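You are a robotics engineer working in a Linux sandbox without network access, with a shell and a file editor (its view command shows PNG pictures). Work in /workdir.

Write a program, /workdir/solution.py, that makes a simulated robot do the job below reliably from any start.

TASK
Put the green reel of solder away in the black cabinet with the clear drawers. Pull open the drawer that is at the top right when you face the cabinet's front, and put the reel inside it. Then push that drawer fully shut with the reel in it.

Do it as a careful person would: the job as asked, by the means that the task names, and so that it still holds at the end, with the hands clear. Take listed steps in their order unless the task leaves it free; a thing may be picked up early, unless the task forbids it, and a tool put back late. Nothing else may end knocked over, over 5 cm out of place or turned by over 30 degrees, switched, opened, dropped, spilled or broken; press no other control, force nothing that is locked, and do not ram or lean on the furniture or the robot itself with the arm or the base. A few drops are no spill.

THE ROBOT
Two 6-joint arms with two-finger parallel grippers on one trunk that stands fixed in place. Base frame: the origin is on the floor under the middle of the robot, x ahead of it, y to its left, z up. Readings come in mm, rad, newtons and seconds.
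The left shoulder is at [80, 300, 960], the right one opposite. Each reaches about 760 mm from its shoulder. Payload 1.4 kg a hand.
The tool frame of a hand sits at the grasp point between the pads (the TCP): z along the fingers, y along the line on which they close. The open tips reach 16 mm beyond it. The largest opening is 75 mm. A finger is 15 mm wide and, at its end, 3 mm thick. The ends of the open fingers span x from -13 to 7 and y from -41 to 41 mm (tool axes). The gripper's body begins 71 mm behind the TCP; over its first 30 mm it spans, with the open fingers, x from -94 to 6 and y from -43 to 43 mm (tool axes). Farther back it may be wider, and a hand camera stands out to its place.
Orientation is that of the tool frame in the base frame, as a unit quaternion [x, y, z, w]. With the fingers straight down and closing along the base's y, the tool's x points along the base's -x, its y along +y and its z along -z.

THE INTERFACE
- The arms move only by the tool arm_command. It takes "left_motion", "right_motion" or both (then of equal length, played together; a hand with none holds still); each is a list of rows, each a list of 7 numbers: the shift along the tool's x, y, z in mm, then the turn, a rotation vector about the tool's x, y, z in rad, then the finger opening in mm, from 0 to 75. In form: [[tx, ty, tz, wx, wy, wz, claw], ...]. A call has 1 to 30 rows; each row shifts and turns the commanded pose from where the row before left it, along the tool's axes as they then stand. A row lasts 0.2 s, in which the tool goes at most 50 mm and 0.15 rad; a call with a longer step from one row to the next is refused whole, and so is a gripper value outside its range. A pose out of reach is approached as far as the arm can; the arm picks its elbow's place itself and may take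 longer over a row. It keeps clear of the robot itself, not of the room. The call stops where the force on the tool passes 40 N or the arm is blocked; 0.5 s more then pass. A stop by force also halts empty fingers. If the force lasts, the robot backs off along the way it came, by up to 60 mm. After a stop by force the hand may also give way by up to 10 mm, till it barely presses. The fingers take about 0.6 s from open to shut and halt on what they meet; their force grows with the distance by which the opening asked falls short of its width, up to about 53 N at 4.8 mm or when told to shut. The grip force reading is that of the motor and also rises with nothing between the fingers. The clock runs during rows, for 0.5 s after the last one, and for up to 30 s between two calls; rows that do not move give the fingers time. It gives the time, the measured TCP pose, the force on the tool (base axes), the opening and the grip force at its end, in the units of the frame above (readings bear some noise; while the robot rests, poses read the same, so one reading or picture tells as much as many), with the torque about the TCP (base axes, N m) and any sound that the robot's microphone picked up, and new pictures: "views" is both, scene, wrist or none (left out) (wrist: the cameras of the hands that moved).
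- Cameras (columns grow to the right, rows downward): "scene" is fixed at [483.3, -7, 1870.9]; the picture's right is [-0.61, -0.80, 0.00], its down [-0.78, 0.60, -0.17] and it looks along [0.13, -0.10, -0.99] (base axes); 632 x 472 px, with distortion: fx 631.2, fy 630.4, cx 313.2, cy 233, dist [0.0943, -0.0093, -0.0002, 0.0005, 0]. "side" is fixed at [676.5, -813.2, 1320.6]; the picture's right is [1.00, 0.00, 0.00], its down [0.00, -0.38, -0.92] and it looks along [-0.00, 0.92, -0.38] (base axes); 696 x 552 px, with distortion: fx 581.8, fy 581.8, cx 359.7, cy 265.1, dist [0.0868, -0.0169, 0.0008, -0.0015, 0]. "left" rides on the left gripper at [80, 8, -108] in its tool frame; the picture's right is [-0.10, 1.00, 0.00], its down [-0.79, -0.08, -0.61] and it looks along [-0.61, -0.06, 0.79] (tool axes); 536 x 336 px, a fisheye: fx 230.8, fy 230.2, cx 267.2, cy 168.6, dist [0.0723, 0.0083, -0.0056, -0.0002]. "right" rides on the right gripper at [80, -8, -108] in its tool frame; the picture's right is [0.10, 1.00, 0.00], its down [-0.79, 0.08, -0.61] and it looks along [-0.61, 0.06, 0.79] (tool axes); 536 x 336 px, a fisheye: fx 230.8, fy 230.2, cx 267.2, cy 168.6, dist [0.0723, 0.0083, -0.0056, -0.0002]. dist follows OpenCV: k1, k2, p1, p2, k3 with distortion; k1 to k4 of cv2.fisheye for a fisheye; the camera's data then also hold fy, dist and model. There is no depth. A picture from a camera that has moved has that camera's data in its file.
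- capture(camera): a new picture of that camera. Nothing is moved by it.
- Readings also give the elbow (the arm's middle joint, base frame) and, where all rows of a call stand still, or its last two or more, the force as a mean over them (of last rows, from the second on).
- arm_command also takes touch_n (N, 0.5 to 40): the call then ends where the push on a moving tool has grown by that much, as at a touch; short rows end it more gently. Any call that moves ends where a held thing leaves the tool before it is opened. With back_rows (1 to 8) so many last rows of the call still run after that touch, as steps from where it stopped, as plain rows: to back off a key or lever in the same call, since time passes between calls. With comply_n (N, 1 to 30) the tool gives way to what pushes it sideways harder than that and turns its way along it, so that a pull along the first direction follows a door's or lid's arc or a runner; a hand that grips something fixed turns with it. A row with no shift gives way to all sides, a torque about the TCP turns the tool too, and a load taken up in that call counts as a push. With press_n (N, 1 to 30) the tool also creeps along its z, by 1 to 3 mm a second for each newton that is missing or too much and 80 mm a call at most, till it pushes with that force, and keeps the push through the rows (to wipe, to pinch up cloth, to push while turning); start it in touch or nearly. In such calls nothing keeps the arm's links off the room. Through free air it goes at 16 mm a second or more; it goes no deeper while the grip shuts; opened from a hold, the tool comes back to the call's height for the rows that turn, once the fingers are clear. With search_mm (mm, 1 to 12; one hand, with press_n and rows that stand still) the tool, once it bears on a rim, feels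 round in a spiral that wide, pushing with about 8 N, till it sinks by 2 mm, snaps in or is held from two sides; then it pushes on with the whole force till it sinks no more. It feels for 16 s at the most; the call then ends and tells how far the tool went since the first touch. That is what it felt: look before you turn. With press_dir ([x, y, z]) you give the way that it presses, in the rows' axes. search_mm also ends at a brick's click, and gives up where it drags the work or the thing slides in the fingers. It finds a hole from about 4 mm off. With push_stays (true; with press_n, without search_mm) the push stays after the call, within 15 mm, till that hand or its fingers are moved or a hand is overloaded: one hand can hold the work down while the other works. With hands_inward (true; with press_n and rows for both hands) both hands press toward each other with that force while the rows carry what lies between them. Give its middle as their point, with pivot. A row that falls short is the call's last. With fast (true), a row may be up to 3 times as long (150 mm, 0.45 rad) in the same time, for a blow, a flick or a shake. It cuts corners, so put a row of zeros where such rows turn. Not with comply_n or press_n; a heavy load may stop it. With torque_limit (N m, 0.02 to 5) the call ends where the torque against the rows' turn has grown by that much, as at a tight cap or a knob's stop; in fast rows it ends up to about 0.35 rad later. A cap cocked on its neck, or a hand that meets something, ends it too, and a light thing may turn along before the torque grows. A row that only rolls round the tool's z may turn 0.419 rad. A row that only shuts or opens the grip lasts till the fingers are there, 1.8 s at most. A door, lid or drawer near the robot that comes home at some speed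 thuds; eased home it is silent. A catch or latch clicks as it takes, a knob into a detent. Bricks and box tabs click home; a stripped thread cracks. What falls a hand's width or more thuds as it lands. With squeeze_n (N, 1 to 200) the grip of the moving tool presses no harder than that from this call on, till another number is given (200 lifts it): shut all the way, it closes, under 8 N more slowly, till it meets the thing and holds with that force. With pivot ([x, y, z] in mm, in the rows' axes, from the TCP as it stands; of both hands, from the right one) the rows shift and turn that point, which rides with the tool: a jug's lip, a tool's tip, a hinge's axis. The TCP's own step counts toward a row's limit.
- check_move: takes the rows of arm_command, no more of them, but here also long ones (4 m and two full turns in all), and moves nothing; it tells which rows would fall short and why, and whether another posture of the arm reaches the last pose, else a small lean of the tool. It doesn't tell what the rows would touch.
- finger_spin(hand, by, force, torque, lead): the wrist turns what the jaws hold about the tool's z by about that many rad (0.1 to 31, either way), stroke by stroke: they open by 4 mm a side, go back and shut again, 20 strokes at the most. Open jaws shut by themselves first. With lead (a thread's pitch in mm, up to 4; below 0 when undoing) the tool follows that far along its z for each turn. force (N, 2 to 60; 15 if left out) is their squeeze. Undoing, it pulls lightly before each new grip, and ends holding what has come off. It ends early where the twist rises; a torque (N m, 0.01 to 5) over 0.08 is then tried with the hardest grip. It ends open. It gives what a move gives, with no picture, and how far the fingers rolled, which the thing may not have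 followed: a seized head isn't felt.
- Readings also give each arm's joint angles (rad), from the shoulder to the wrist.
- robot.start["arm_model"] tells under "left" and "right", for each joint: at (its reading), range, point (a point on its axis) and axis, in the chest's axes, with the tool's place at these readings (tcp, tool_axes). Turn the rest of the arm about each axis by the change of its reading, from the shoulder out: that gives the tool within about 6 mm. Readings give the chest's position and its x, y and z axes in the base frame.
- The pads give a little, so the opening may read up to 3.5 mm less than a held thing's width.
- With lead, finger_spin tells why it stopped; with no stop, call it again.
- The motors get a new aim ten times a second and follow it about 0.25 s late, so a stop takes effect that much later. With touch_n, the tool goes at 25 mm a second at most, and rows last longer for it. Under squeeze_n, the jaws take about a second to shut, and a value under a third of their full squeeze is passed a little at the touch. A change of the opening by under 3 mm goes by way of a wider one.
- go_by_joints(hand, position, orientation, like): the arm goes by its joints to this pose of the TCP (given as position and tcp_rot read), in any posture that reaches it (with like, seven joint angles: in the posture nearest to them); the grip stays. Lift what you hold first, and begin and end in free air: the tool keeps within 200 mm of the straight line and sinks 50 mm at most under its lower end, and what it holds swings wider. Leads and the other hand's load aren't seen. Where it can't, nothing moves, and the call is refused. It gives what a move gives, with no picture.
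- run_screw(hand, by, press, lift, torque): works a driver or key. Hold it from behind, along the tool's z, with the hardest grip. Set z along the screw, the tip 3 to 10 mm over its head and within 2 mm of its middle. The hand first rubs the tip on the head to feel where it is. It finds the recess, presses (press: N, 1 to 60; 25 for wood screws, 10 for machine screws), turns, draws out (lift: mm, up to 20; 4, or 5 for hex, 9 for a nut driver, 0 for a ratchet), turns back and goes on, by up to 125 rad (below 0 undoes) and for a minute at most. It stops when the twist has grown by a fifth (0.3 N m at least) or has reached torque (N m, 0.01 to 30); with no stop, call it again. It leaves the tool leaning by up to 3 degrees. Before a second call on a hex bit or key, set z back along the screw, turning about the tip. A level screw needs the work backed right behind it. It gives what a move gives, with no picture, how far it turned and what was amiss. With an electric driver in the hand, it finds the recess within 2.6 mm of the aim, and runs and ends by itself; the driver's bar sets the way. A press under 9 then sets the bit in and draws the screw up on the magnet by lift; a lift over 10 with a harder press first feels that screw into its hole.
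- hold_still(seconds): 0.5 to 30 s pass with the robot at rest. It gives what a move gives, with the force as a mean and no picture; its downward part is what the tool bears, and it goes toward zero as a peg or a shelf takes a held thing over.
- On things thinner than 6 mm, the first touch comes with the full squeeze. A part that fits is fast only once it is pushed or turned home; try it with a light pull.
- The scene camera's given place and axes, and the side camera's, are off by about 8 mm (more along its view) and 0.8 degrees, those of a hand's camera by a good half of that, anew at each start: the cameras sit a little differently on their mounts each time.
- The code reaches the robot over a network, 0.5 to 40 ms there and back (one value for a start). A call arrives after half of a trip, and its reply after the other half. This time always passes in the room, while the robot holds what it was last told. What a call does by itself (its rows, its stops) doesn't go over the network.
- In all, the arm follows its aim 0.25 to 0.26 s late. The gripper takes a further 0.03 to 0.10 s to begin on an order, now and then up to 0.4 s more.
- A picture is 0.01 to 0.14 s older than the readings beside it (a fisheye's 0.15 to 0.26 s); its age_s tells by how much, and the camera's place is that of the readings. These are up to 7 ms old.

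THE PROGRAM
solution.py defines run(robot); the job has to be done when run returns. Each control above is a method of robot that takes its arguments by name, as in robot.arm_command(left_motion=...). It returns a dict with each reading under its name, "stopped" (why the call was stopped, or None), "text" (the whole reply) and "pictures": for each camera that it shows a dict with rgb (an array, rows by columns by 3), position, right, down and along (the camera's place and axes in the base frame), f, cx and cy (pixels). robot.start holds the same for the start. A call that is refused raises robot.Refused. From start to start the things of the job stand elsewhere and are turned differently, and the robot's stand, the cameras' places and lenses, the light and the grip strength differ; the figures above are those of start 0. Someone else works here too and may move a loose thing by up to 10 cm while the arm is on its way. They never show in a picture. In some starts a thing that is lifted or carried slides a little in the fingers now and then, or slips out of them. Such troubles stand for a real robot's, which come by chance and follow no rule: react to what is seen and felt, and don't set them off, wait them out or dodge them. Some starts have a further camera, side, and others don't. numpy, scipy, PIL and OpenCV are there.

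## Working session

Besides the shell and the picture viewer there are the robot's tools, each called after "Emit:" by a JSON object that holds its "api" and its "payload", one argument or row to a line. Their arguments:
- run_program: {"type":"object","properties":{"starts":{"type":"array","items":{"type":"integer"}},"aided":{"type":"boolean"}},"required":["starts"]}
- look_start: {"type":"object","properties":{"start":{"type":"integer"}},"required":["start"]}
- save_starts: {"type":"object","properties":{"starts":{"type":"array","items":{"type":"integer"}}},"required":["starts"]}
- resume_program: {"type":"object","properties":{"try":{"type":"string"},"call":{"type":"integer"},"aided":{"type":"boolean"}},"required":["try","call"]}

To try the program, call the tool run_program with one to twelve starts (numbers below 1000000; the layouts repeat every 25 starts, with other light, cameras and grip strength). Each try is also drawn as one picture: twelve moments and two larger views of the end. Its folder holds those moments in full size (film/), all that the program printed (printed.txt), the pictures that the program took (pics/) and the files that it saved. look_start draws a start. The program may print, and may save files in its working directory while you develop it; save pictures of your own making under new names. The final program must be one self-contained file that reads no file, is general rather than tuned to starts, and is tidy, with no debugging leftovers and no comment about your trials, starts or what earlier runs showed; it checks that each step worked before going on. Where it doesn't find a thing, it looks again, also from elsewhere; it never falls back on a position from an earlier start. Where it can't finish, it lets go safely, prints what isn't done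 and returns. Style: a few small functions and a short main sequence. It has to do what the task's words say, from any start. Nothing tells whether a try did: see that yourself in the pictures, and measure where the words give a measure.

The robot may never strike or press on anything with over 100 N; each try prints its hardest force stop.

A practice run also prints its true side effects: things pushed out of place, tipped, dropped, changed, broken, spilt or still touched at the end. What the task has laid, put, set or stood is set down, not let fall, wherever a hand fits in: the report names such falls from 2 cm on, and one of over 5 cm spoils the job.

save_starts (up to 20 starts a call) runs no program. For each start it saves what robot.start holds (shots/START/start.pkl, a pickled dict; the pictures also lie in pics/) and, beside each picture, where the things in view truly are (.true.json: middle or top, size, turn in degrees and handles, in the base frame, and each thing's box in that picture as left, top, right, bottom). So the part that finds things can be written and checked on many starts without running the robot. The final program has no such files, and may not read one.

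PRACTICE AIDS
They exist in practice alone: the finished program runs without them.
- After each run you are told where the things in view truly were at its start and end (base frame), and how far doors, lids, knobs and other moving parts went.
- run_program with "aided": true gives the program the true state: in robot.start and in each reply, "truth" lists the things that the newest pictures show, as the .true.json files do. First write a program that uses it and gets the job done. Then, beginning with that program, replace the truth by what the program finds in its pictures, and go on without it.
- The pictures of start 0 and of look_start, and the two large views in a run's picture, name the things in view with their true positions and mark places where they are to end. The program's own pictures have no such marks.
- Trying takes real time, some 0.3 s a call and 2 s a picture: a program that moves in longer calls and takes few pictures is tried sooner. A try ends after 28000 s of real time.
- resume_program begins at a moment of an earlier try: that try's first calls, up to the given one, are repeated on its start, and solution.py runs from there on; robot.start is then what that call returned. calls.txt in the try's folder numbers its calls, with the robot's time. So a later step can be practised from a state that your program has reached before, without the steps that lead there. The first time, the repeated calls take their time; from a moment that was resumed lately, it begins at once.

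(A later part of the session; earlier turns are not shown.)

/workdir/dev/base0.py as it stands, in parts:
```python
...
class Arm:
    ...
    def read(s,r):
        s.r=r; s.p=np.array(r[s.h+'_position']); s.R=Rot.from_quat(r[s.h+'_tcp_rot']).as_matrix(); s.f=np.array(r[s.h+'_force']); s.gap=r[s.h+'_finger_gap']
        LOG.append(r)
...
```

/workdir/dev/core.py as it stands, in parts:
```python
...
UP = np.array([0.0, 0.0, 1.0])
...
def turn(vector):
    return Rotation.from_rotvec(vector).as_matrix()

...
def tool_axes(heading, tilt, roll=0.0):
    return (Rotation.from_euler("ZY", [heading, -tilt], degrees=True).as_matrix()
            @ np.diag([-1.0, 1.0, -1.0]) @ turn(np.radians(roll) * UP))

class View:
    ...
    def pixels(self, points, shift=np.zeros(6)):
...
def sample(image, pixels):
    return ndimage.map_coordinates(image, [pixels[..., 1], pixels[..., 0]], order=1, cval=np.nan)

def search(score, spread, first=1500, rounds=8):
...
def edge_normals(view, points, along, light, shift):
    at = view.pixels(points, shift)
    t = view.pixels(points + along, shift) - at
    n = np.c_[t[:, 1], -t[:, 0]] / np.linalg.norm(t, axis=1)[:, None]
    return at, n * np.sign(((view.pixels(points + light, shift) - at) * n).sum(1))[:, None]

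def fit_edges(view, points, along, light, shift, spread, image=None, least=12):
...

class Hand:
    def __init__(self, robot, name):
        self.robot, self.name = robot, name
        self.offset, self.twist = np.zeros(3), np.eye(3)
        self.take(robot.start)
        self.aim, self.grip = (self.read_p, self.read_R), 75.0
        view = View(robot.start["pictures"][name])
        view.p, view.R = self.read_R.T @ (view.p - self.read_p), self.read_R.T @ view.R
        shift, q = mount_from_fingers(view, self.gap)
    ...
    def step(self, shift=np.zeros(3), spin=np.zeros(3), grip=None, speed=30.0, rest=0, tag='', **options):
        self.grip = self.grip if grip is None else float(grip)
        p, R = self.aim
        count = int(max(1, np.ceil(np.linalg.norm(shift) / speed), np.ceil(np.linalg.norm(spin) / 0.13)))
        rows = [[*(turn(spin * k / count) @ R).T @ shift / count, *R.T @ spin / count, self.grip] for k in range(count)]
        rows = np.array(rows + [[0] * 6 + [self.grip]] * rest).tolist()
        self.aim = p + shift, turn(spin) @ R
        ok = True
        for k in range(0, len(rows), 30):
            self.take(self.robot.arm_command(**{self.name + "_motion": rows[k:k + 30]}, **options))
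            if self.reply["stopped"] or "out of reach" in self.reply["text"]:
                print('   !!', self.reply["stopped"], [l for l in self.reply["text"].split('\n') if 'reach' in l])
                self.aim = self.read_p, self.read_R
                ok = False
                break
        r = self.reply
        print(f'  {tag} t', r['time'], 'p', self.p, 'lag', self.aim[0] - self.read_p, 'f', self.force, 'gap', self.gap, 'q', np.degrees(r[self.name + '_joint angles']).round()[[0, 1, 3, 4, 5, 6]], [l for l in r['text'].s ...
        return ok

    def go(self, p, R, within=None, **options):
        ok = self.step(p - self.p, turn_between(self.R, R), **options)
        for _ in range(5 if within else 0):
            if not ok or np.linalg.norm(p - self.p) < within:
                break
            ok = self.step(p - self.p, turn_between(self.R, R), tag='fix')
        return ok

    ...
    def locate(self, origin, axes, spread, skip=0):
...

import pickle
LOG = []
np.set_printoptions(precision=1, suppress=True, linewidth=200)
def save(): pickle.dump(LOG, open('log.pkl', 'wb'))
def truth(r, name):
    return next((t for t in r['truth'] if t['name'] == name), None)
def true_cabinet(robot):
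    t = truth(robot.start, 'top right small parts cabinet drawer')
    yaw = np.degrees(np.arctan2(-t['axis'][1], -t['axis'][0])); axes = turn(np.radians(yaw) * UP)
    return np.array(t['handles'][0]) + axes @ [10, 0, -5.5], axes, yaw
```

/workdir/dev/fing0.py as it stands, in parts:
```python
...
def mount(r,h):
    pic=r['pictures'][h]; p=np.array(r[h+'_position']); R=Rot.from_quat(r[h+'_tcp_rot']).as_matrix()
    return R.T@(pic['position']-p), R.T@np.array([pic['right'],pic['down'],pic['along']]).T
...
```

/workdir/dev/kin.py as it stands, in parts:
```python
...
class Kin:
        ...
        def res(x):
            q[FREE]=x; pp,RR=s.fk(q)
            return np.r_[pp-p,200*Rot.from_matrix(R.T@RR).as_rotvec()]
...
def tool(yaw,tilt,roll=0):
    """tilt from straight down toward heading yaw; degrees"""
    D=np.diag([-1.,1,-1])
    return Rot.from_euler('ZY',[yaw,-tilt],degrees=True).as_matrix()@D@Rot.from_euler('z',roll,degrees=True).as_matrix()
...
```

View /workdir/pics/z.png

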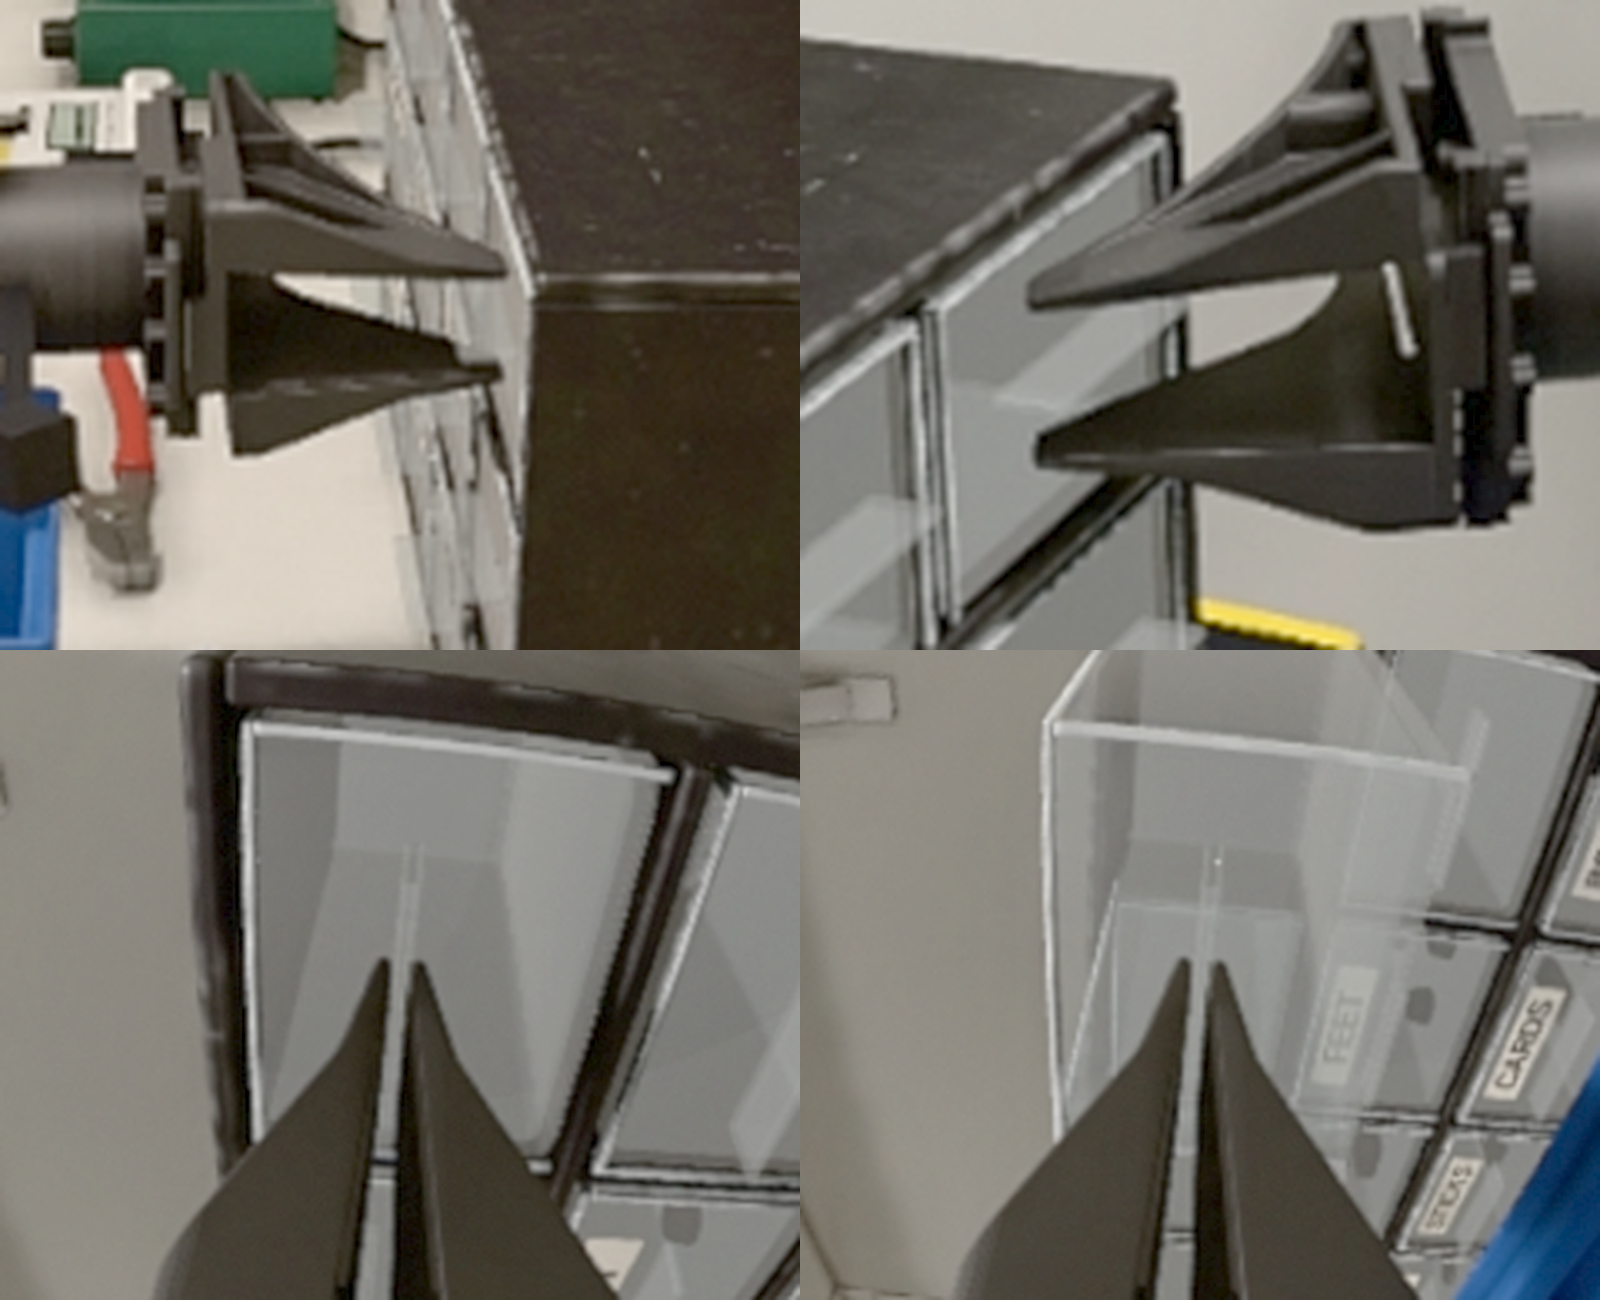

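```bash
cd /workdir/dev; cat > opt.py <<'E'
import numpy as np,pickle,itertools
from kin import *
st=pickle.load(open('../shots/0/start.pkl','rb')); K=Kin(st,'right')
def hand_pts(gap):
    P=[]
    for z in np.arange(16,-60,-2.):
        t=np.interp(z,[-56,-44,-14,-4,16],[22,19,6.5,4.6,3]); xm=np.interp(z,[-50,-40,-25,0,16],[-94,-55,-36,-15,-5])
        for s in (1,-1):
            for x in np.linspace(xm,8,6):
                P+=[[x,s*(gap/2+t),z],[x,s*gap/2,z]]
    for x in np.linspace(-94,6,11):
        for y in np.linspace(-43,43,9): P+=[[x,y,-71],[x,y,-62]]
    for x in np.linspace(-14,80,12): P.append([x,-8,-112])
    for d in itertools.product((-13,13),repeat=3): P.append(np.array([80,-8,-108])+d)
    return np.array(P,float)
def box_dist(P,lo,hi):
    d=np.maximum(np.array(lo)-P,P-np.array(hi)); return np.linalg.norm(np.maximum(d,0),axis=-1)+np.minimum(d.max(-1),0)
# cabinet frame; rim at +35, floor -29.5
OB=[([-126,-46.5,-35],[-123,46.5,35]),([-126,44,-35],[20,46.5,35]),([-126,-46.5,-35],[20,-44,35]),([0,-55,37],[160,360,44])]
def solid(P):
    # distance to the walls, treating all that lies below the rim and outside the hollow as solid near the drawer
    inside=np.minimum(np.minimum(44-abs(P[...,1]),P[...,0]+123),99)
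    d=np.where(P[...,2]>35,np.hypot(np.maximum(inside,0),P[...,2]-35),np.where(inside>0,inside,np.maximum(inside,P[...,2]-35)))
    d=np.where((P[...,0]<-150)|(abs(P[...,1])>60),99,d)
    return np.minimum(d,box_dist(P,*OB[3]))
H=hand_pts(57)
a=np.linspace(0,6.28,16); REEL=np.r_[np.c_[27*np.cos(a),27*np.sin(a),0*a],np.c_[27*np.cos(a),27*np.sin(a),0*a-27]]
GP=np.array([0,0,6.])
def reach(p,R):
    # wrist distance from the shoulder
    w=p+R@[-44,0,-169]; r=np.hypot(w[0]-60,w[1]+300); u=np.array([w[0]-60,w[1]+300,0])/r
    z=R[:,2]; zp=z-(z@np.cross([0,0,1],u))*np.cross([0,0,1],u); zp/=np.linalg.norm(zp)
    w4=w-71*zp
    return np.linalg.norm(w4-(np.array([60,-300,960])+20*u))
for name,O,yaw in [('A',(787,-73,935.5),0),('B',(787,-173,935.5),0),('C',(717,-113,935.5),-45)]:
    A=Rot.from_euler('z',yaw,degrees=True).as_matrix(); res=[]
    for hd in (range(-10,41,5) if yaw==0 else range(10,121,10)):
      for tilt in range(36,72,3):
        for roll in (-20,-10,0,10,20):
          R=tool(hd,tilt,roll); Q=(H-GP)@R.T
          for X in range(-92,-20,6):
            c=np.array([X,0,10.]); 
            if reach(O+A@(c-R@GP+[0,0,12]),A@Rot.from_rotvec(np.radians(-3.5)*np.array([-np.sin(np.radians(hd)),np.cos(np.radians(hd)),0])).as_matrix()@R)>508: continue
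            for Y in (-12,-8,-4,0,4,8,12):
                Z=np.arange(50,-4,-2.); d=solid(Q[None]+np.c_[0*Z+X,0*Z+Y,Z][:,None]).min(1)
                bad=np.nonzero(d<1)[0]; z=Z[bad[0]-1] if len(bad) else Z[-1]
                if len(bad) and bad[0]==0: continue
                res.append((z-27+29.5,hd,tilt,roll,X,Y))
    res.sort(); print(name,res[:6]); print('  roll0',[r for r in res if r[3]==0][:8])
E
time python3 opt.py | sed 's/np.float64//g'
```

```text
A [((16.5), 30, 69, -20, -32, 12), ((18.5), 35, 69, -20, -32, 12), ((20.5), 30, 69, -20, -32, 8), ((20.5), 35, 69, -20, -32, 8), ((22.5), 25, 69, -20, -32, 4), ((22.5), 30, 69, -20, -32, 4)]
  roll0 [((24.5), 0, 57, 0, -86, 0), ((24.5), 5, 57, 0, -80, 4), ((24.5), 15, 57, 0, -74, 8), ((26.5), -5, 60, 0, -80, -4), ((26.5), 0, 60, 0, -86, 0), ((26.5), 0, 60, 0, -80, 0), ((26.5), 0, 60, 0, -74, 0), ((26.5), 5, 57, 0, -86, 4)]
B [((14.5), 15, 57, -20, -44, 4), ((14.5), 30, 66, -20, -32, 12), ((14.5), 35, 63, -20, -32, 12), ((14.5), 35, 66, -20, -32, 12), ((14.5), 40, 66, -20, -32, 12), ((16.5), 10, 57, -20, -44, 0)]
  roll0 [((18.5), 0, 48, 0, -86, 0), ((20.5), 0, 51, 0, -86, 0), ((20.5), 0, 51, 0, -80, 0), ((20.5), 0, 51, 0, -74, 0), ((20.5), 5, 48, 0, -86, 4), ((20.5), 15, 51, 0, -74, 8), ((22.5), -5, 51, 0, -86, -4), ((22.5), -5, 51, 0, -80, -4)]
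C [((0.5), 60, 51, -20, -50, 12), ((0.5), 60, 51, -20, -44, 12), ((0.5), 60, 51, -20, -38, 12), ((0.5), 70, 48, -20, -56, 12), ((0.5), 70, 48, -20, -50, 12), ((0.5), 80, 48, -10, -62, 12)]
  roll0 [((0.5), 90, 51, 0, -68, 12), ((8.5), 90, 51, 0, -68, 8), ((8.5), 90, 54, 0, -68, 12), ((8.5), 90, 54, 0, -62, 12), ((8.5), 90, 54, 0, -56, 12), ((10.5), 80, 51, 0, -62, 12), ((10.5), 80, 51, 0, -56, 12), ((10.5), 80, 51, 0, -50, 12)]
real	4m13.376s
user	3m22.011s
sys	0m50.651s
```

```bash
cd /workdir/dev; python3 - <<'E'
s=open('core.py').read()
s=s.replace('''class Hand:''','''REEL_R, REEL_H, FLANGE = 27.0, 28.0, 2.0

def greenness(view):
    r, g, b = np.moveaxis(ndimage.gaussian_filter(view.rgb, (0.6, 0.6, 0)), 2, 0)
    return 255 * np.clip(np.minimum(g - r, 2 * (g - b)) / (g + 15), 0, 0.5)

def reel_outline(top, camera):
    angles = np.linspace(0, 2 * np.pi, 40, endpoint=False)
    out = np.c_[np.cos(angles), np.sin(angles), 0 * angles]
    towards = (camera - top) * [1, 1, 0]
    facing = out @ towards / np.linalg.norm(towards)
    near = facing > 0.3
    points = np.r_[top + REEL_R * out - FLANGE * UP * (facing > 0)[:, None], top + REEL_R * out[near] - REEL_H * UP]
    out = np.r_[out, out[near]]
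    return points, np.cross(UP, out), -out

def fit_reel(view, top, spread):
    green = greenness(view)
    points, along, light = reel_outline(top, view.p)
    _, n = edge_normals(view, points, along, light, np.zeros(6))
    soft = ndimage.gaussian_filter(green, 1.0)
    def score(shifts):
        at = view.pixels(points, shifts)
        return np.nansum(sample(soft, at + 2 * n) - sample(soft, at - 2 * n), -1)
    shift, seen = fit_edges(view, points, along, light, search(score, spread, 3000), spread, green)
    return shift, seen

class Hand:''')
s=s.replace('''import pickle
''','''    def sight_reel(self, top, spread):
        view = self.view()
        shift, seen = fit_reel(view, top, np.repeat(spread, 3))
        R = turn(shift[3:]) @ self.R
        p = view.p + shift[:3] - R @ self.mount[0]
        self.offset, self.twist = p - self.read_p, R @ self.read_R.T
        LOG[-1]['reelfit'] = shift, top
        print('reel', seen.sum(), len(seen), 'offset', self.offset, 'twist', np.degrees(Rotation.from_matrix(self.twist).as_rotvec()), 'in tool', self.R.T @ (top - self.p))

import pickle, builtins
OUT = open('out.txt', 'w')
def print(*a): builtins.print(*a, file=OUT, flush=True)
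''')
s=s.replace('''[t['now'] for t in r.get('truth', []) if t['name'] == 'top right small parts cabinet drawer'])''','''[t['now'] for t in r.get('truth', []) if t['name'] == 'top right small parts cabinet drawer'], [(t['centre'], t['tilt']) for t in r.get('truth', []) if t['name'] == 'solder reel'])''')
open('core.py','w').write(s)
E
cd ..; cat dev/core.py > solution.py; cat >> solution.py <<'E'
def run(robot):
    O, A, yaw = true_cabinet(robot)
    top = np.array(truth(robot.start, 'solder reel')['centre']) + 14 * UP
    h = Hand(robot, 'right')
    d, roll = (10, -90) if yaw > -20 else (30, 90)
    R = tool_axes(yaw + d, 90, roll)
    h.go(np.array([520, -280, 1000.]), tool_axes(0, 65))
    h.go(O + A @ [-130, 0, 25], R, grip=30)
    h.locate(O, A, [15, .05])
    h.go(O + A @ [-60, 0, 5.5], R, within=3)
    h.locate(O, A, [6, .02])
    h.go(O + A @ [-22, 0, 5.5], R, within=2)
    h.step(grip=0, rest=4)
    h.step(A @ [-130, 0, 0], speed=15)
    h.step(grip=30, rest=3)
    h.step(A @ [-40, 0, 0])
    h.step(A @ [0, -130, 60])
    R = tool_axes(15, 46)
    h.go(top + [-60, -16, 170], R, grip=72)
    h.twist = np.eye(3); h.offset = np.array([0, 0, -12.])
    h.go(top + [-30, -8, 70], R)
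    h.sight_reel(top, [15, .002])
    GP = np.array([0, 0, 5.])
    h.go(top + [-10, -3, 25] - R @ GP, R, within=3)
    h.sight_reel(top, [5, .002])
    h.go(top - UP - R @ GP, R, within=2)
    h.sight_reel(top, [5, .002])
    h.go(top - UP - R @ GP, R, within=1.5)
    h.sight_reel(top, [5, .002])
    robot.capture(camera='side')
    h.step(grip=0, rest=6, views='both', squeeze_n=25)
    h.step(40 * UP, views='both')
    h.step(np.array([-40, -25, 240.]), views='both')
    hd, tilt, X, Y = (5, 57, -80, 3) if yaw > -20 else (75, 51, -62, 5)
    R = tool_axes(yaw + hd, tilt)
    h.go(O + A @ [X, Y, 85], R, views='both')
    h.locate(O, A, [10, .04], 28)
    h.go(O + A @ [X, Y, 75] - R @ GP, R, within=2, views='both')
    h.locate(O, A, [5, .02], 28)
    h.go(O + A @ [X, Y, 60] - R @ GP, R, within=2, views='both')
    for k in range(8):
        h.step(-8 * UP, speed=4, rest=2, views='both')
        robot.capture(camera='side')
    h.step(grip=60, rest=4, views='both')
    h.step(90 * UP, speed=15, views='both')
    save()
E
```

```text
(no output)
```

Emit:
{"api": "run_program", "payload": {
  "starts": [0,3],
  "aided": true
}}

```text
start 0: the program ran to its end; ended at 52 s after 53 calls; force stops 1, the hardest at 40 N; side effects: solder reel on the floor; picture: runs/007_start0/film.png
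truly, at the start (base frame, mm): top right small parts cabinet drawer middle [860.0, -73.0, 925.0], slid to 0.0 (shut 0.0, open 125.0); solder reel middle [689.0, -197.0, 754.0], turned 175.0 degrees; tester's TEST key middle [474.0, 357.0, 764.0], slid to -0.0 (shut 0.0, open 2.0); cell tester's contact clip middle [465.0, 383.0, 770.0], turned to -0.0 degrees (shut 0.0, open 100.0); cell tester middle [495.0, 380.0, 754.0], turned -96.0 degrees; pencil middle [270.0, 250.0, 744.0], turned -90.0 degrees; steel parts dish middle [520.0, 200.0, 761.0], turned -90.0 degrees; rechargeable cell middle [488.0, 475.0, 742.0], turned -66.0 degrees; rechargeable cell middle [529.0, 448.0, 742.0], turned -116.0 degrees; insulating tape middle [445.0, 90.0, 749.0], turned -90.0 degrees; small circuit board middle [450.0, 520.0, 744.0], turned -83.0 degrees; cross screwdriver middle [660.0, 330.0, 755.0], turned -6.0 degrees; cell charger's contact clip middle [600.0, 475.0, 770.0], turned to -0.0 degrees (shut 0.0, open 100.0); small circuit board middle [542.0, 518.0, 744.0], turned -89.0 degrees; parts bin middle [540.0, -50.0, 802.0], turned -90.0 degrees; pliers middle [658.0, 178.0, 748.0], turned -81.0 degrees
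truly, at the end (base frame, mm): top right small parts cabinet drawer middle [768.0, -73.0, 925.0], slid to 91.4 (shut 0.0, open 125.0); solder reel middle [820.0, -786.0, 14.0], turned 126.0 degrees; top right small parts cabinet drawer inside top [770.0, -73.0, 906.0], turned -90.0 degrees; tester's TEST key middle [474.0, 357.0, 764.0], slid to -0.0 (shut 0.0, open 2.0); cell tester's contact clip middle [465.0, 383.0, 770.0], turned to -0.0 degrees (shut 0.0, open 100.0); cell tester middle [495.0, 380.0, 754.0], turned -96.0 degrees; pencil middle [270.0, 250.0, 744.0], turned -90.0 degrees; steel parts dish middle [520.0, 200.0, 761.0], turned -90.0 degrees; middle right small parts cabinet drawer middle [860.0, -73.0, 848.0], slid to 0.0 (shut 0.0, open 125.0); rechargeable cell middle [488.0, 475.0, 742.0], turned -66.0 degrees; rechargeable cell middle [529.0, 448.0, 742.0], turned -116.0 degrees; insulating tape middle [445.0, 90.0, 749.0], turned -90.0 degrees; top third small parts cabinet drawer middle [860.0, 29.0, 925.0], slid to 0.0 (shut 0.0, open 125.0); used adapter board middle [628.0, -70.0, 748.0], turned -82.0 degrees; parts bin middle [540.0, -50.0, 802.0], turned -90.0 degrees; small circuit board middle [450.0, 520.0, 744.0], turned -83.0 degrees
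truly, parts that move: top right small parts cabinet drawer slides from 0 (shut) to 125 (open) mm: 0 at the start, 0 to 124.8 on the way, 91.4 at the end; tester's TEST key slides from 0 (shut) to 2 (open) mm: -0 at the start, -0 to -0 on the way, -0 at the end; cell tester's contact clip turns from 0 (shut) to 100 (open) degrees: -0 at the start, -0 to -0 on the way, -0 at the end; cell charger's contact clip turns from 0 (shut) to 100 (open) degrees: -0 at the start, -0 to -0 on the way, -0 at the end; middle right small parts cabinet drawer slides from 0 (shut) to 125 (open) mm: 0 at the start, 0 to 0 on the way, 0 at the end; top third small parts cabinet drawer slides from 0 (shut) to 125 (open) mm: 0 at the start, 0 to 0 on the way, 0 at the end; middle third small parts cabinet drawer slides from 0 (shut) to 125 (open) mm: 0 at the start, 0 to 0 on the way, 0 at the end; bottom right small parts cabinet drawer slides from 0 (shut) to 125 (open) mm: 0 at the start, 0 to 0 on the way, 0 at the end

start 3: the program ran to its end; ended at 56 s after 56 calls; force stops 0; side effects: none; picture: runs/007_start3/film.png
truly, at the start (base frame, mm): top right small parts cabinet drawer middle [769.0, -165.0, 925.0], slid to 0.0 (shut 0.0, open 125.0); solder reel middle [566.0, -127.0, 754.0], turned 168.0 degrees; top right small parts cabinet drawer inside top [770.0, -166.0, 906.0], turned -135.0 degrees; used adapter board middle [403.0, 304.0, 744.0], turned -135.0 degrees; insulating tape middle [590.0, 244.0, 749.0], turned -135.0 degrees; pencil middle [580.0, 481.0, 744.0], turned -135.0 degrees; parts bin middle [559.0, 78.0, 802.0], turned -135.0 degrees; box of wood screws middle [668.0, -251.0, 766.0], turned -51.0 degrees; steel parts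 dish middle [721.0, 269.0, 761.0], turned -135.0 degrees; used adapter board middle [608.0, 49.0, 748.0], turned -149.0 degrees; used adapter board middle [607.0, 1.0, 748.0], turned -127.0 degrees; middle right small parts cabinet drawer middle [769.0, -165.0, 848.0], slid to 0.0 (shut 0.0, open 125.0); small circuit board middle [748.0, -144.0, 755.0], turned -128.0 degrees; bottom right small parts cabinet drawer middle [769.0, -165.0, 770.0], slid to 0.0 (shut 0.0, open 125.0); tester's TEST key middle [800.0, 412.0, 764.0], slid to -0.0 (shut 0.0, open 2.0); pliers middle [803.0, 156.0, 748.0], turned -126.0 degrees
truly, at the end (base frame, mm): top right small parts cabinet drawer middle [680.0, -76.0, 925.0], slid to 124.8 (shut 0.0, open 125.0); solder reel middle [675.0, -65.0, 920.0], turned 178.0 degrees; top right small parts cabinet drawer inside top [681.0, -78.0, 906.0], turned -135.0 degrees; used adapter board middle [403.0, 304.0, 744.0], turned -135.0 degrees; top third small parts cabinet drawer middle [841.0, -93.0, 925.0], slid to 0.0 (shut 0.0, open 125.0); middle right small parts cabinet drawer middle [769.0, -165.0, 848.0], slid to 0.0 (shut 0.0, open 125.0); rubber foot middle [807.0, -85.0, 833.0], turned -135.0 degrees; insulating tape middle [590.0, 244.0, 749.0], turned -135.0 degrees; middle third small parts cabinet drawer middle [841.0, -93.0, 848.0], slid to 0.0 (shut 0.0, open 125.0); top second small parts cabinet drawer middle [913.0, -20.0, 925.0], slid to 0.0 (shut 0.0, open 125.0); bottom right small parts cabinet drawer middle [769.0, -165.0, 770.0], slid to 0.0 (shut 0.0, open 125.0); used adapter board middle [607.0, 1.0, 748.0], turned -127.0 degrees; small circuit board middle [748.0, -144.0, 755.0], turned -128.0 degrees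; heat sink middle [879.0, -13.0, 834.0], turned -124.0 degrees; parts bin middle [559.0, 78.0, 802.0], turned -135.0 degrees; used adapter board middle [735.0, 14.0, 744.0], turned -104.0 degrees
truly, parts that move: top right small parts cabinet drawer slides from 0 (shut) to 125 (open) mm: 0 at the start, 0 to 124.8 on the way, 124.8 at the end; middle right small parts cabinet drawer slides from 0 (shut) to 125 (open) mm: 0 at the start, 0 to 0 on the way, 0 at the end; bottom right small parts cabinet drawer slides from 0 (shut) to 125 (open) mm: 0 at the start, 0 to 0 on the way, 0 at the end; tester's TEST key slides from 0 (shut) to 2 (open) mm: -0 at the start, -0 to -0 on the way, -0 at the end; top third small parts cabinet drawer slides from 0 (shut) to 125 (open) mm: 0 at the start, 0 to 0 on the way, 0 at the end; middle third small parts cabinet drawer slides from 0 (shut) to 125 (open) mm: 0 at the start, 0 to 0 on the way, 0 at the end; bottom third small parts cabinet drawer slides from 0 (shut) to 125 (open) mm: 0 at the start, 0 to 0 on the way, 0 at the end; top second small parts cabinet drawer slides from 0 (shut) to 125 (open) mm: 0 at the start, 0 to 0 on the way, 0 at the end
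```

```bash
cd /workdir && tail -n +12 runs/007_start0/out.txt | cut -c1-190 | sed 's/\[\] //'; echo; tail -n +13 runs/007_start3/out.txt | cut -c1-190| sed 's/\[\] //'
```

```text
   t 15.1 p [600.9 -74.4 925.8] lag [-2.5  0.5  8.3] f [ 3.7  1.7 -1.1] gap 29.8 q [ 34.  47. 111. -70. 112. -94.] [124.8] [([689.0, -197.0, 754.0], 0)]
   t 16.6 p [ 599.3 -203.6  992.3] lag [-0.9 -0.3  1.8] f [ 1.5  2.3 -1.9] gap 29.8 q [ 17.  28. 127. -67.  96. -93.] [124.8] [([689.0, -197.0, 754.0], 0)]
   t 19.9 p [ 628.  -212.3  943.7] lag [ 0.1 -1.  -3.9] f [-6.5  0.4 -2.1] gap 72.4 q [ 9. 34. 75. 23. 89. -6.] [124.8] [([689.0, -197.0, 754.0], 0)]
   t 21.4 p [ 657.  -206.4  836.3] lag [ 2.1  0.4 -2.2] f [-7.9 -0.6  0.3] gap 72.4 q [ 8. 51. 71. 13. 85. -5.] [124.8] [([689.0, -197.0, 754.0], 0)]
reel 42 56 offset [ -7.   -2.3 -10.2] twist [0.  0.1 0. ] in tool [20.9  1.3 78.3]
   t 22.4 p [ 677.4 -201.8  798.8] lag [ 0.2  1.3 -4.5] f [-11.2  -1.5   1.8] gap 72.4 q [ 8. 61. 62. 11. 85. -5.] [124.8] [([689.0, -197.0, 754.0], 0)]
  fix t 23.2 p [ 677.5 -200.7  798.1] lag [-1.8  1.1 -6.1] f [-13.   -2.3   1.9] gap 72.4 q [ 8. 61. 61. 11. 85. -5.] [124.8] [([689.0, -197.0, 754.0], 0)]
reel 40 56 offset [-1.9 -4.1 -8.5] twist [ 0.1  1.9 -0. ] in tool [16.8  3.3 28. ]
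   t 24.0 p [ 687.7 -199.1  773. ] lag [-4.   2.3 -8.6] f [-7.2 -1.8  2.8] gap 72.4 q [ 9. 65. 62.  6. 86. -4.] [124.8] [([689.0, -197.0, 754.0], 0)]
  fix t 24.8 p [ 683.6 -199.   763.7] lag [-2.   3.3 -1.8] f [ 4.6  0.6 -0.3] gap 72.4 q [ 9. 65. 64.  4. 86. -4.] [124.8] [([689.0, -197.0, 754.0], 0)]
  fix t 25.5 p [ 682.6 -197.   763.3] lag [1.  2.4 5.5] f [-1.1 -1.3 -0.5] gap 72.4 q [ 9. 65. 64.  4. 86. -5.] [124.8] [([689.0, -197.0, 754.0], 0)]
  fix t 26.2 p [ 685.  -197.2  768.9] lag [1.5 1.7 7.1] f [-5.1 -1.4 -1.8] gap 72.4 q [ 9. 64. 63.  5. 86. -5.] [124.8] [([689.0, -197.0, 754.0], 0)]
reel 21 56 offset [ -2.8  -5.7 -12.9] twist [ 0.  2. -0.] in tool [-6.1  0.5  1.3]
   t 27.2 p [ 684.7 -198.6  766.5] lag [ 2.3  2.4 11. ] f [11.2  1.4 -3.5] gap 72.4 q [ 9. 64. 63.  5. 86. -5.] [124.8] [([689.0, -197.0, 754.0], 0)]
  fix t 27.9 p [ 685.2 -198.   769.6] lag [ 2.6  2.4 11.9] f [-1.7 -0.3 -0.8] gap 72.4 q [ 9. 64. 63.  5. 86. -5.] [124.8] [([689.0, -197.0, 754.0], 0)]
reel 41 56 offset [ -1.7  -4.8 -12.3] twist [ 0.   3.2 -0. ] in tool [-0.4 -0.6  3.4]
   t 30.9 p [ 685.7 -197.4  771. ] lag [ 3.2  2.7 11.1] f [-0.2  0.2 -0.8] gap 52.5 q [ 9. 64. 63.  5. 86. -5.] [124.8] [([689.0, -196.0, 754.0], 0)]
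   t 31.8 p [ 679.8 -198.1  795.6] lag [ 9.1  3.4 26.5] f [ 1.5  1.3 -5.1] gap 52.5 q [ 9. 61. 62. 12. 86. -5.] [124.8] [([682.0, -197.0, 778.0], 2)]
   !! None ["right hand out of reach, approached as far as the arm can: row 9 (row 9: the arm can't take that pose from this posture; short by 10.0 mm and 0.0 rad)"]
   t 34.2 p [ 646.2 -217.4 1047.8] lag [0. 0. 0.] f [-5.   0.6 -3.4] gap 52.5 q [ 7. 53. 19. 60. 85. -5.] [124.8] [([636.0, -213.0, 1000.0], 4)]
   !! None ['right hand out of reach, approached as far as the arm can: row 3 (row 3: the arm is stretched; short by 19.0 mm and 0.035 rad)']
   t 35.3 p [ 665.4 -162.3 1025.9] lag [0. 0. 0.] f [-6.6 -2.2 -3.1] gap 52.5 q [14. 57. 19. 53. 92.  0.] [124.8] [([653.0, -163.0, 972.0], 1)]
locate 151 offset [-24.4 -10.9  19.8] twist [-0.7  8.6 -3. ] in cab [-144.3  -95.4  122.5]
   !! None ['right hand out of reach, approached as far as the arm can: row 3 (row 3: the arm is stretched; short by 14.0 mm and 0.017 rad)']
   t 36.6 p [ 672.6 -146.  1035. ] lag [0. 0. 0.] f [-15.9  -8.8  -6.3] gap 52.5 q [ 17.  59.  25.  40. 101.   2.] [114.3] [([695.0, -146.0, 980.0], 11)]
locate 153 offset [ -3.7  -9.8 -18.3] twist [ 0.5  3.4 -2.6] in cab [-93.7 -71.9  61.4]
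   !! stopped in row 2 (right hand): the force on the tool passed its limit at 40 N (the readings are from after the stop); the commanded pose is now the measured one ['right hand out of rea
   t 37.6 p [ 694.8 -147.2  977. ] lag [0. 0. 0.] f [10.1  2.   1.8] gap 52.5 q [ 17.  61.  25.  40. 103.   2.] [110.5] [([697.0, -146.0, 970.0], 11)]
   t 38.9 p [ 697.9 -147.9  983.1] lag [ -3.1   0.7 -14.1] f [9.6 3.1 5.8] gap 52.5 q [ 17.  58.  29.  36. 103.   2.] [103.2] [([704.0, -146.0, 970.0], 12)]
   t 40.2 p [ 698.3 -148.8  982.2] lag [ -3.5   1.6 -21.2] f [-2.7 -1.5 -0.1] gap 52.5 q [ 17.  56.  34.  32. 103.   2.] [100.1] [([708.0, -146.0, 970.0], 12)]
   t 41.6 p [ 701.5 -148.6  981.9] lag [ -6.7   1.4 -28.9] f [7.8 1.9 5.7] gap 52.6 q [ 17.  56.  36.  29. 103.   2.] [95.7] [([712.0, -146.0, 969.0], 13)]
   t 42.9 p [ 704.1 -148.9  980.9] lag [ -9.3   1.7 -35.9] f [8.2 1.3 5.4] gap 52.6 q [ 17.  55.  39.  26. 104.   2.] [91.9] [([715.0, -146.0, 969.0], 14)]
   t 44.3 p [ 705.4 -148.9  980. ] lag [-10.6   1.7 -43. ] f [6.7 1.2 4.9] gap 52.6 q [ 17.  54.  42.  24. 104.   2.] [90.0] [([717.0, -146.0, 969.0], 15)]
   t 45.7 p [ 709.5 -149.   979.6] lag [-14.7   1.8 -50.6] f [4.9 0.9 5.5] gap 52.6 q [ 17.  54.  43.  21. 104.   2.] [84.8] [([722.0, -146.0, 969.0], 16)]
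   t 47.0 p [ 711.1 -149.   978.8] lag [-16.3   1.8 -57.8] f [4.4 1.4 6.9] gap 52.6 q [ 17.  53.  45.  18. 104.   2.] [82.7] [([724.0, -146.0, 969.0], 17)]
   t 48.4 p [ 714.6 -149.   978.3] lag [-19.8   1.8 -65.3] f [5.7 1.4 6.3] gap 52.6 q [ 17.  53.  47.  16. 104.   2.] [78.3] [([729.0, -146.0, 968.0], 18)]
   t 50.1 p [ 711.6 -150.2  969.4] lag [-16.8   3.  -56.4] f [-0.1 -1.9  3.7] gap 59.6 q [ 17.  53.  47.  17. 104.   2.] ['heard: thud, thud, thud'] [77.2] [([820.0, -786.0, 14.0], 0)]
   !! None ['right hand out of reach, approached as far as the arm can: row 6 (row 6: the arm is stretched; short by 15.0 mm and 0.0 rad)']
   t 51.9 p [ 693.2 -148.9  991.9] lag [0. 0. 0.] f [-1.8 -2.   0. ] gap 60.0 q [ 17.  63.  17.  45. 103.   2.] [91.4] [([820.0, -786.0, 14.0], 0)]

   t 16.4 p [586.9  21.8 934.5] lag [-3.   0.3 -0.5] f [1.6 0.9 0.3] gap 29.9 q [ 43.  55.  93. -56. 151.  95.] [114.6] [([566.0, -127.0, 754.0], 0)]
   t 18.0 p [493.9 -66.3 989.9] lag [-1.9 -3.5  4.1] f [ 4.1  4.1 -2.5] gap 29.9 q [ 42.  27. 131. -65. 151.  95.] [114.6] [([566.0, -127.0, 754.0], 0)]
   t 21.5 p [ 502.4 -146.   942.9] lag [ 1.8 -0.5 -0.8] f [-7.2 -1.6 -2.2] gap 72.5 q [ 19.  13. 110.   7.  93.   7.] [114.6] [([566.0, -127.0, 754.0], 0)]
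   t 22.8 p [ 534.1 -136.9  838.4] lag [ 3.7  1.4 -1.2] f [-7.4 -2.9  2.7] gap 72.5 q [ 20.  30. 107.  -2.  94.   4.] [114.6] [([566.0, -127.0, 754.0], 0)]
reel 45 56 offset [-5.6 -7.7  5.4] twist [-0.4  0.1 -0. ] in tool [33.2  8.1 90.8]
   t 24.1 p [ 553.8 -131.2  797. ] lag [ 2.4  1.7 -1.7] f [-5.4 -2.4  1.2] gap 72.5 q [ 20.  42. 103. -11.  94.   4.] [114.6] [([566.0, -127.0, 754.0], 0)]
reel 47 56 offset [-3.5 -6.5  2.6] twist [-1.2  0.  -0. ] in tool [11.5  0.7 25.8]
   t 24.9 p [ 561.4 -126.3  770.3] lag [ 3.5 -0.  -1.5] f [-3.8 -0.8  3.2] gap 72.5 q [ 20.  47. 101. -14.  92.   4.] [114.6] [([566.0, -127.0, 754.0], 0)]
  fix t 25.7 p [ 563.5 -127.4  770.5] lag [ 2.6 -0.6 -1.6] f [-4.2 -1.3  1.8] gap 72.5 q [ 20.  47. 101. -14.  93.   4.] [114.6] [([566.0, -127.0, 754.0], 0)]
reel 48 56 offset [-4.6 -2.5  1.3] twist [-2.3 -0.   0. ] in tool [-0.9 -4.4  2.7]
   t 26.5 p [ 565.9 -127.6  770.9] lag [-0.8 -0.9 -2. ] f [3.9 1.8 0. ] gap 72.5 q [ 19.  47. 101. -15.  92.   4.] [114.6] [([566.0, -127.0, 754.0], 0)]
  fix t 27.2 p [ 563.1 -127.8  769.1] lag [-1.4 -1.1 -0.6] f [ 2.   1.3 -0.4] gap 72.5 q [ 19.  47. 101. -15.  92.   4.] [114.6] [([566.0, -127.0, 754.0], 0)]
  fix t 28.0 p [ 560.  -127.8  766. ] lag [ 1.1 -1.2  3.9] f [-2.4  0.7  0. ] gap 72.5 q [ 19.  47. 102. -15.  91.   5.] [114.6] [([566.0, -127.0, 754.0], 0)]
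  fix t 28.7 p [ 559.8 -128.9  766.3] lag [ 3.8 -0.3  8.1] f [-0.3  1.  -2.3] gap 72.5 q [ 19.  47. 102. -15.  91.   5.] [114.6] [([566.0, -127.0, 754.0], 0)]
  fix t 29.5 p [ 560.8 -128.9  768.8] lag [5.5 0.7 9.8] f [ 1.   0.  -2.6] gap 72.5 q [ 19.  46. 102. -14.  92.   5.] [114.6] [([566.0, -127.0, 754.0], 0)]
  fix t 30.2 p [ 561.3 -128.9  769.6] lag [ 6.8  1.6 10.6] f [-0.2 -0.5 -2.4] gap 72.5 q [ 19.  46. 102. -14.  92.   4.] [114.6] [([566.0, -127.0, 754.0], 0)]
reel 47 56 offset [-4.9 -3.3  0.2] twist [-2.4 -0.1 -0. ] in tool [-3.5  1.3  4.3]
   t 33.3 p [ 561.5 -129.8  768.8] lag [ 6.3  1.7 10.3] f [0.4 0.9 0.9] gap 52.8 q [ 19.  46. 102. -15.  91.   4.] [114.6] [([567.0, -127.0, 754.0], 0)]
   t 34.2 p [ 557.7 -131.1  802.1] lag [10.1  3.  17. ] f [-0.8 -1.1 -4.1] gap 52.8 q [ 19.  41. 101.  -7.  92.   4.] [114.6] [([563.0, -129.0, 787.0], 1)]
   t 36.6 p [ 525.6 -152.1 1040.1] lag [ 2.2 -1.  19. ] f [-2.1 -1.5 -5.5] gap 52.8 q [18. 19. 78. 38. 91.  4.] [114.6] [([531.0, -147.0, 1025.0], 1)]
   !! None ['right hand out of reach, approached as far as the arm can: row 5 (row 5: the arm is stretched; short by 11.0 mm and 0.017 rad)']
   t 38.2 p [ 640.3  -89.5 1038.3] lag [0. 0. 0.] f [-3.9 -1.3 -1. ] gap 52.5 q [18. 58. 18. 54. 82. -3.] [114.6] [([648.0, -86.0, 1022.0], 2)]
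locate 83 offset [ 5.7  1.2 -0.2] twist [-2.6 -1.   2.2] in cab [-66.7 -26.9 102.4]
   !! None ['right hand out of reach, approached as far as the arm can: row 1 (row 1: the arm is stretched; short by 16.0 mm and 0.017 rad)']
   t 39.1 p [ 652.2  -84.8 1035. ] lag [0. 0. 0.] f [5.1 2.1 0.5] gap 52.5 q [18. 58. 18. 53. 82. -3.] [114.6] [([649.0, -85.0, 1019.0], 2)]
locate 80 offset [13.2  2.  -5.8] twist [-1.8 -0.3  2.3] in cab [-61.1 -20.   93.9]
   t 40.4 p [670.5 -68.2 996.5] lag [2.9 0.6 2.2] f [ 1.8 -0.9  0.1] gap 52.5 q [19. 62. 18. 50. 82. -4.] [114.6] [([660.0, -71.0, 986.0], 2)]
   !! None ['right hand out of reach, approached as far as the arm can: row 1 (row 1: the arm is stretched; short by 6.0 mm and 0.017 rad)']
  fix t 41.1 p [670.6 -68.2 996.1] lag [0. 0. 0.] f [-1.1 -1.2 -0.6] gap 52.5 q [19. 62. 18. 50. 82. -4.] [114.6] [([660.0, -71.0, 986.0], 2)]
   t 42.5 p [672.  -67.5 972.2] lag [-1.4 -0.7 15.9] f [7.1 2.  1.1] gap 52.5 q [19. 59. 29. 43. 82. -4.] [114.6] [([661.0, -71.0, 960.0], 1)]
   t 43.9 p [671.3 -67.6 963. ] lag [-0.7 -0.6 17.1] f [7.2 2.4 0.1] gap 52.5 q [19. 57. 34. 39. 82. -4.] [114.6] [([661.0, -71.0, 951.0], 1)]
   t 45.3 p [672.8 -67.  956.1] lag [-2.2 -1.2 16. ] f [ 7.8  2.2 -0.8] gap 52.5 q [19. 57. 36. 38. 82. -4.] [114.6] [([662.0, -70.0, 944.0], 1)]
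   t 46.6 p [674.9 -66.2 952.8] lag [-4.3 -2.  11.3] f [9.4 2.7 1.2] gap 52.5 q [19. 56. 39. 35. 82. -4.] [116.6] [([664.0, -69.0, 941.0], 1)]
   t 48.0 p [676.6 -65.8 951.7] lag [-6.  -2.4  4.4] f [7.8 1.8 1.3] gap 52.5 q [19. 55. 42. 32. 82. -4.] [117.1] [([666.0, -69.0, 941.0], 2)]
   t 49.4 p [678.7 -65.2 950.5] lag [-8.1 -3.  -2.4] f [8.1 2.7 1.5] gap 52.5 q [19. 55. 43. 30. 82. -4.] [118.2] [([669.0, -68.0, 940.0], 3)]
   t 50.8 p [681.6 -63.7 949.1] lag [-11.   -4.5  -9. ] f [7.1 2.5 3.9] gap 52.5 q [19. 54. 45. 27. 82. -4.] [119.3] [([672.0, -67.0, 939.0], 5)]
   t 52.2 p [683.9 -62.9 947.9] lag [-13.3  -5.3 -15.8] f [6.5 1.6 2.5] gap 52.5 q [19. 54. 47. 25. 82. -4.] [120.3] [([675.0, -66.0, 938.0], 6)]
   t 54.0 p [684.4 -64.3 948.4] lag [-13.8  -3.9 -16.3] f [0.8 0.  0.5] gap 59.5 q [19. 53. 48. 24. 82. -4.] [124.8] [([675.0, -65.0, 920.0], 0)]
   !! None ['right hand out of reach, approached as far as the arm can: row 5 (row 5: the arm is stretched; short by 7.0 mm and 0.0 rad)']
   t 55.6 p [ 675.4  -67.6 1011.1] lag [0. 0. 0.] f [-2.6 -1.7  0.5] gap 59.5 q [19. 61. 17. 49. 82. -4.] [124.8] [([675.0, -65.0, 920.0], 0)]
```

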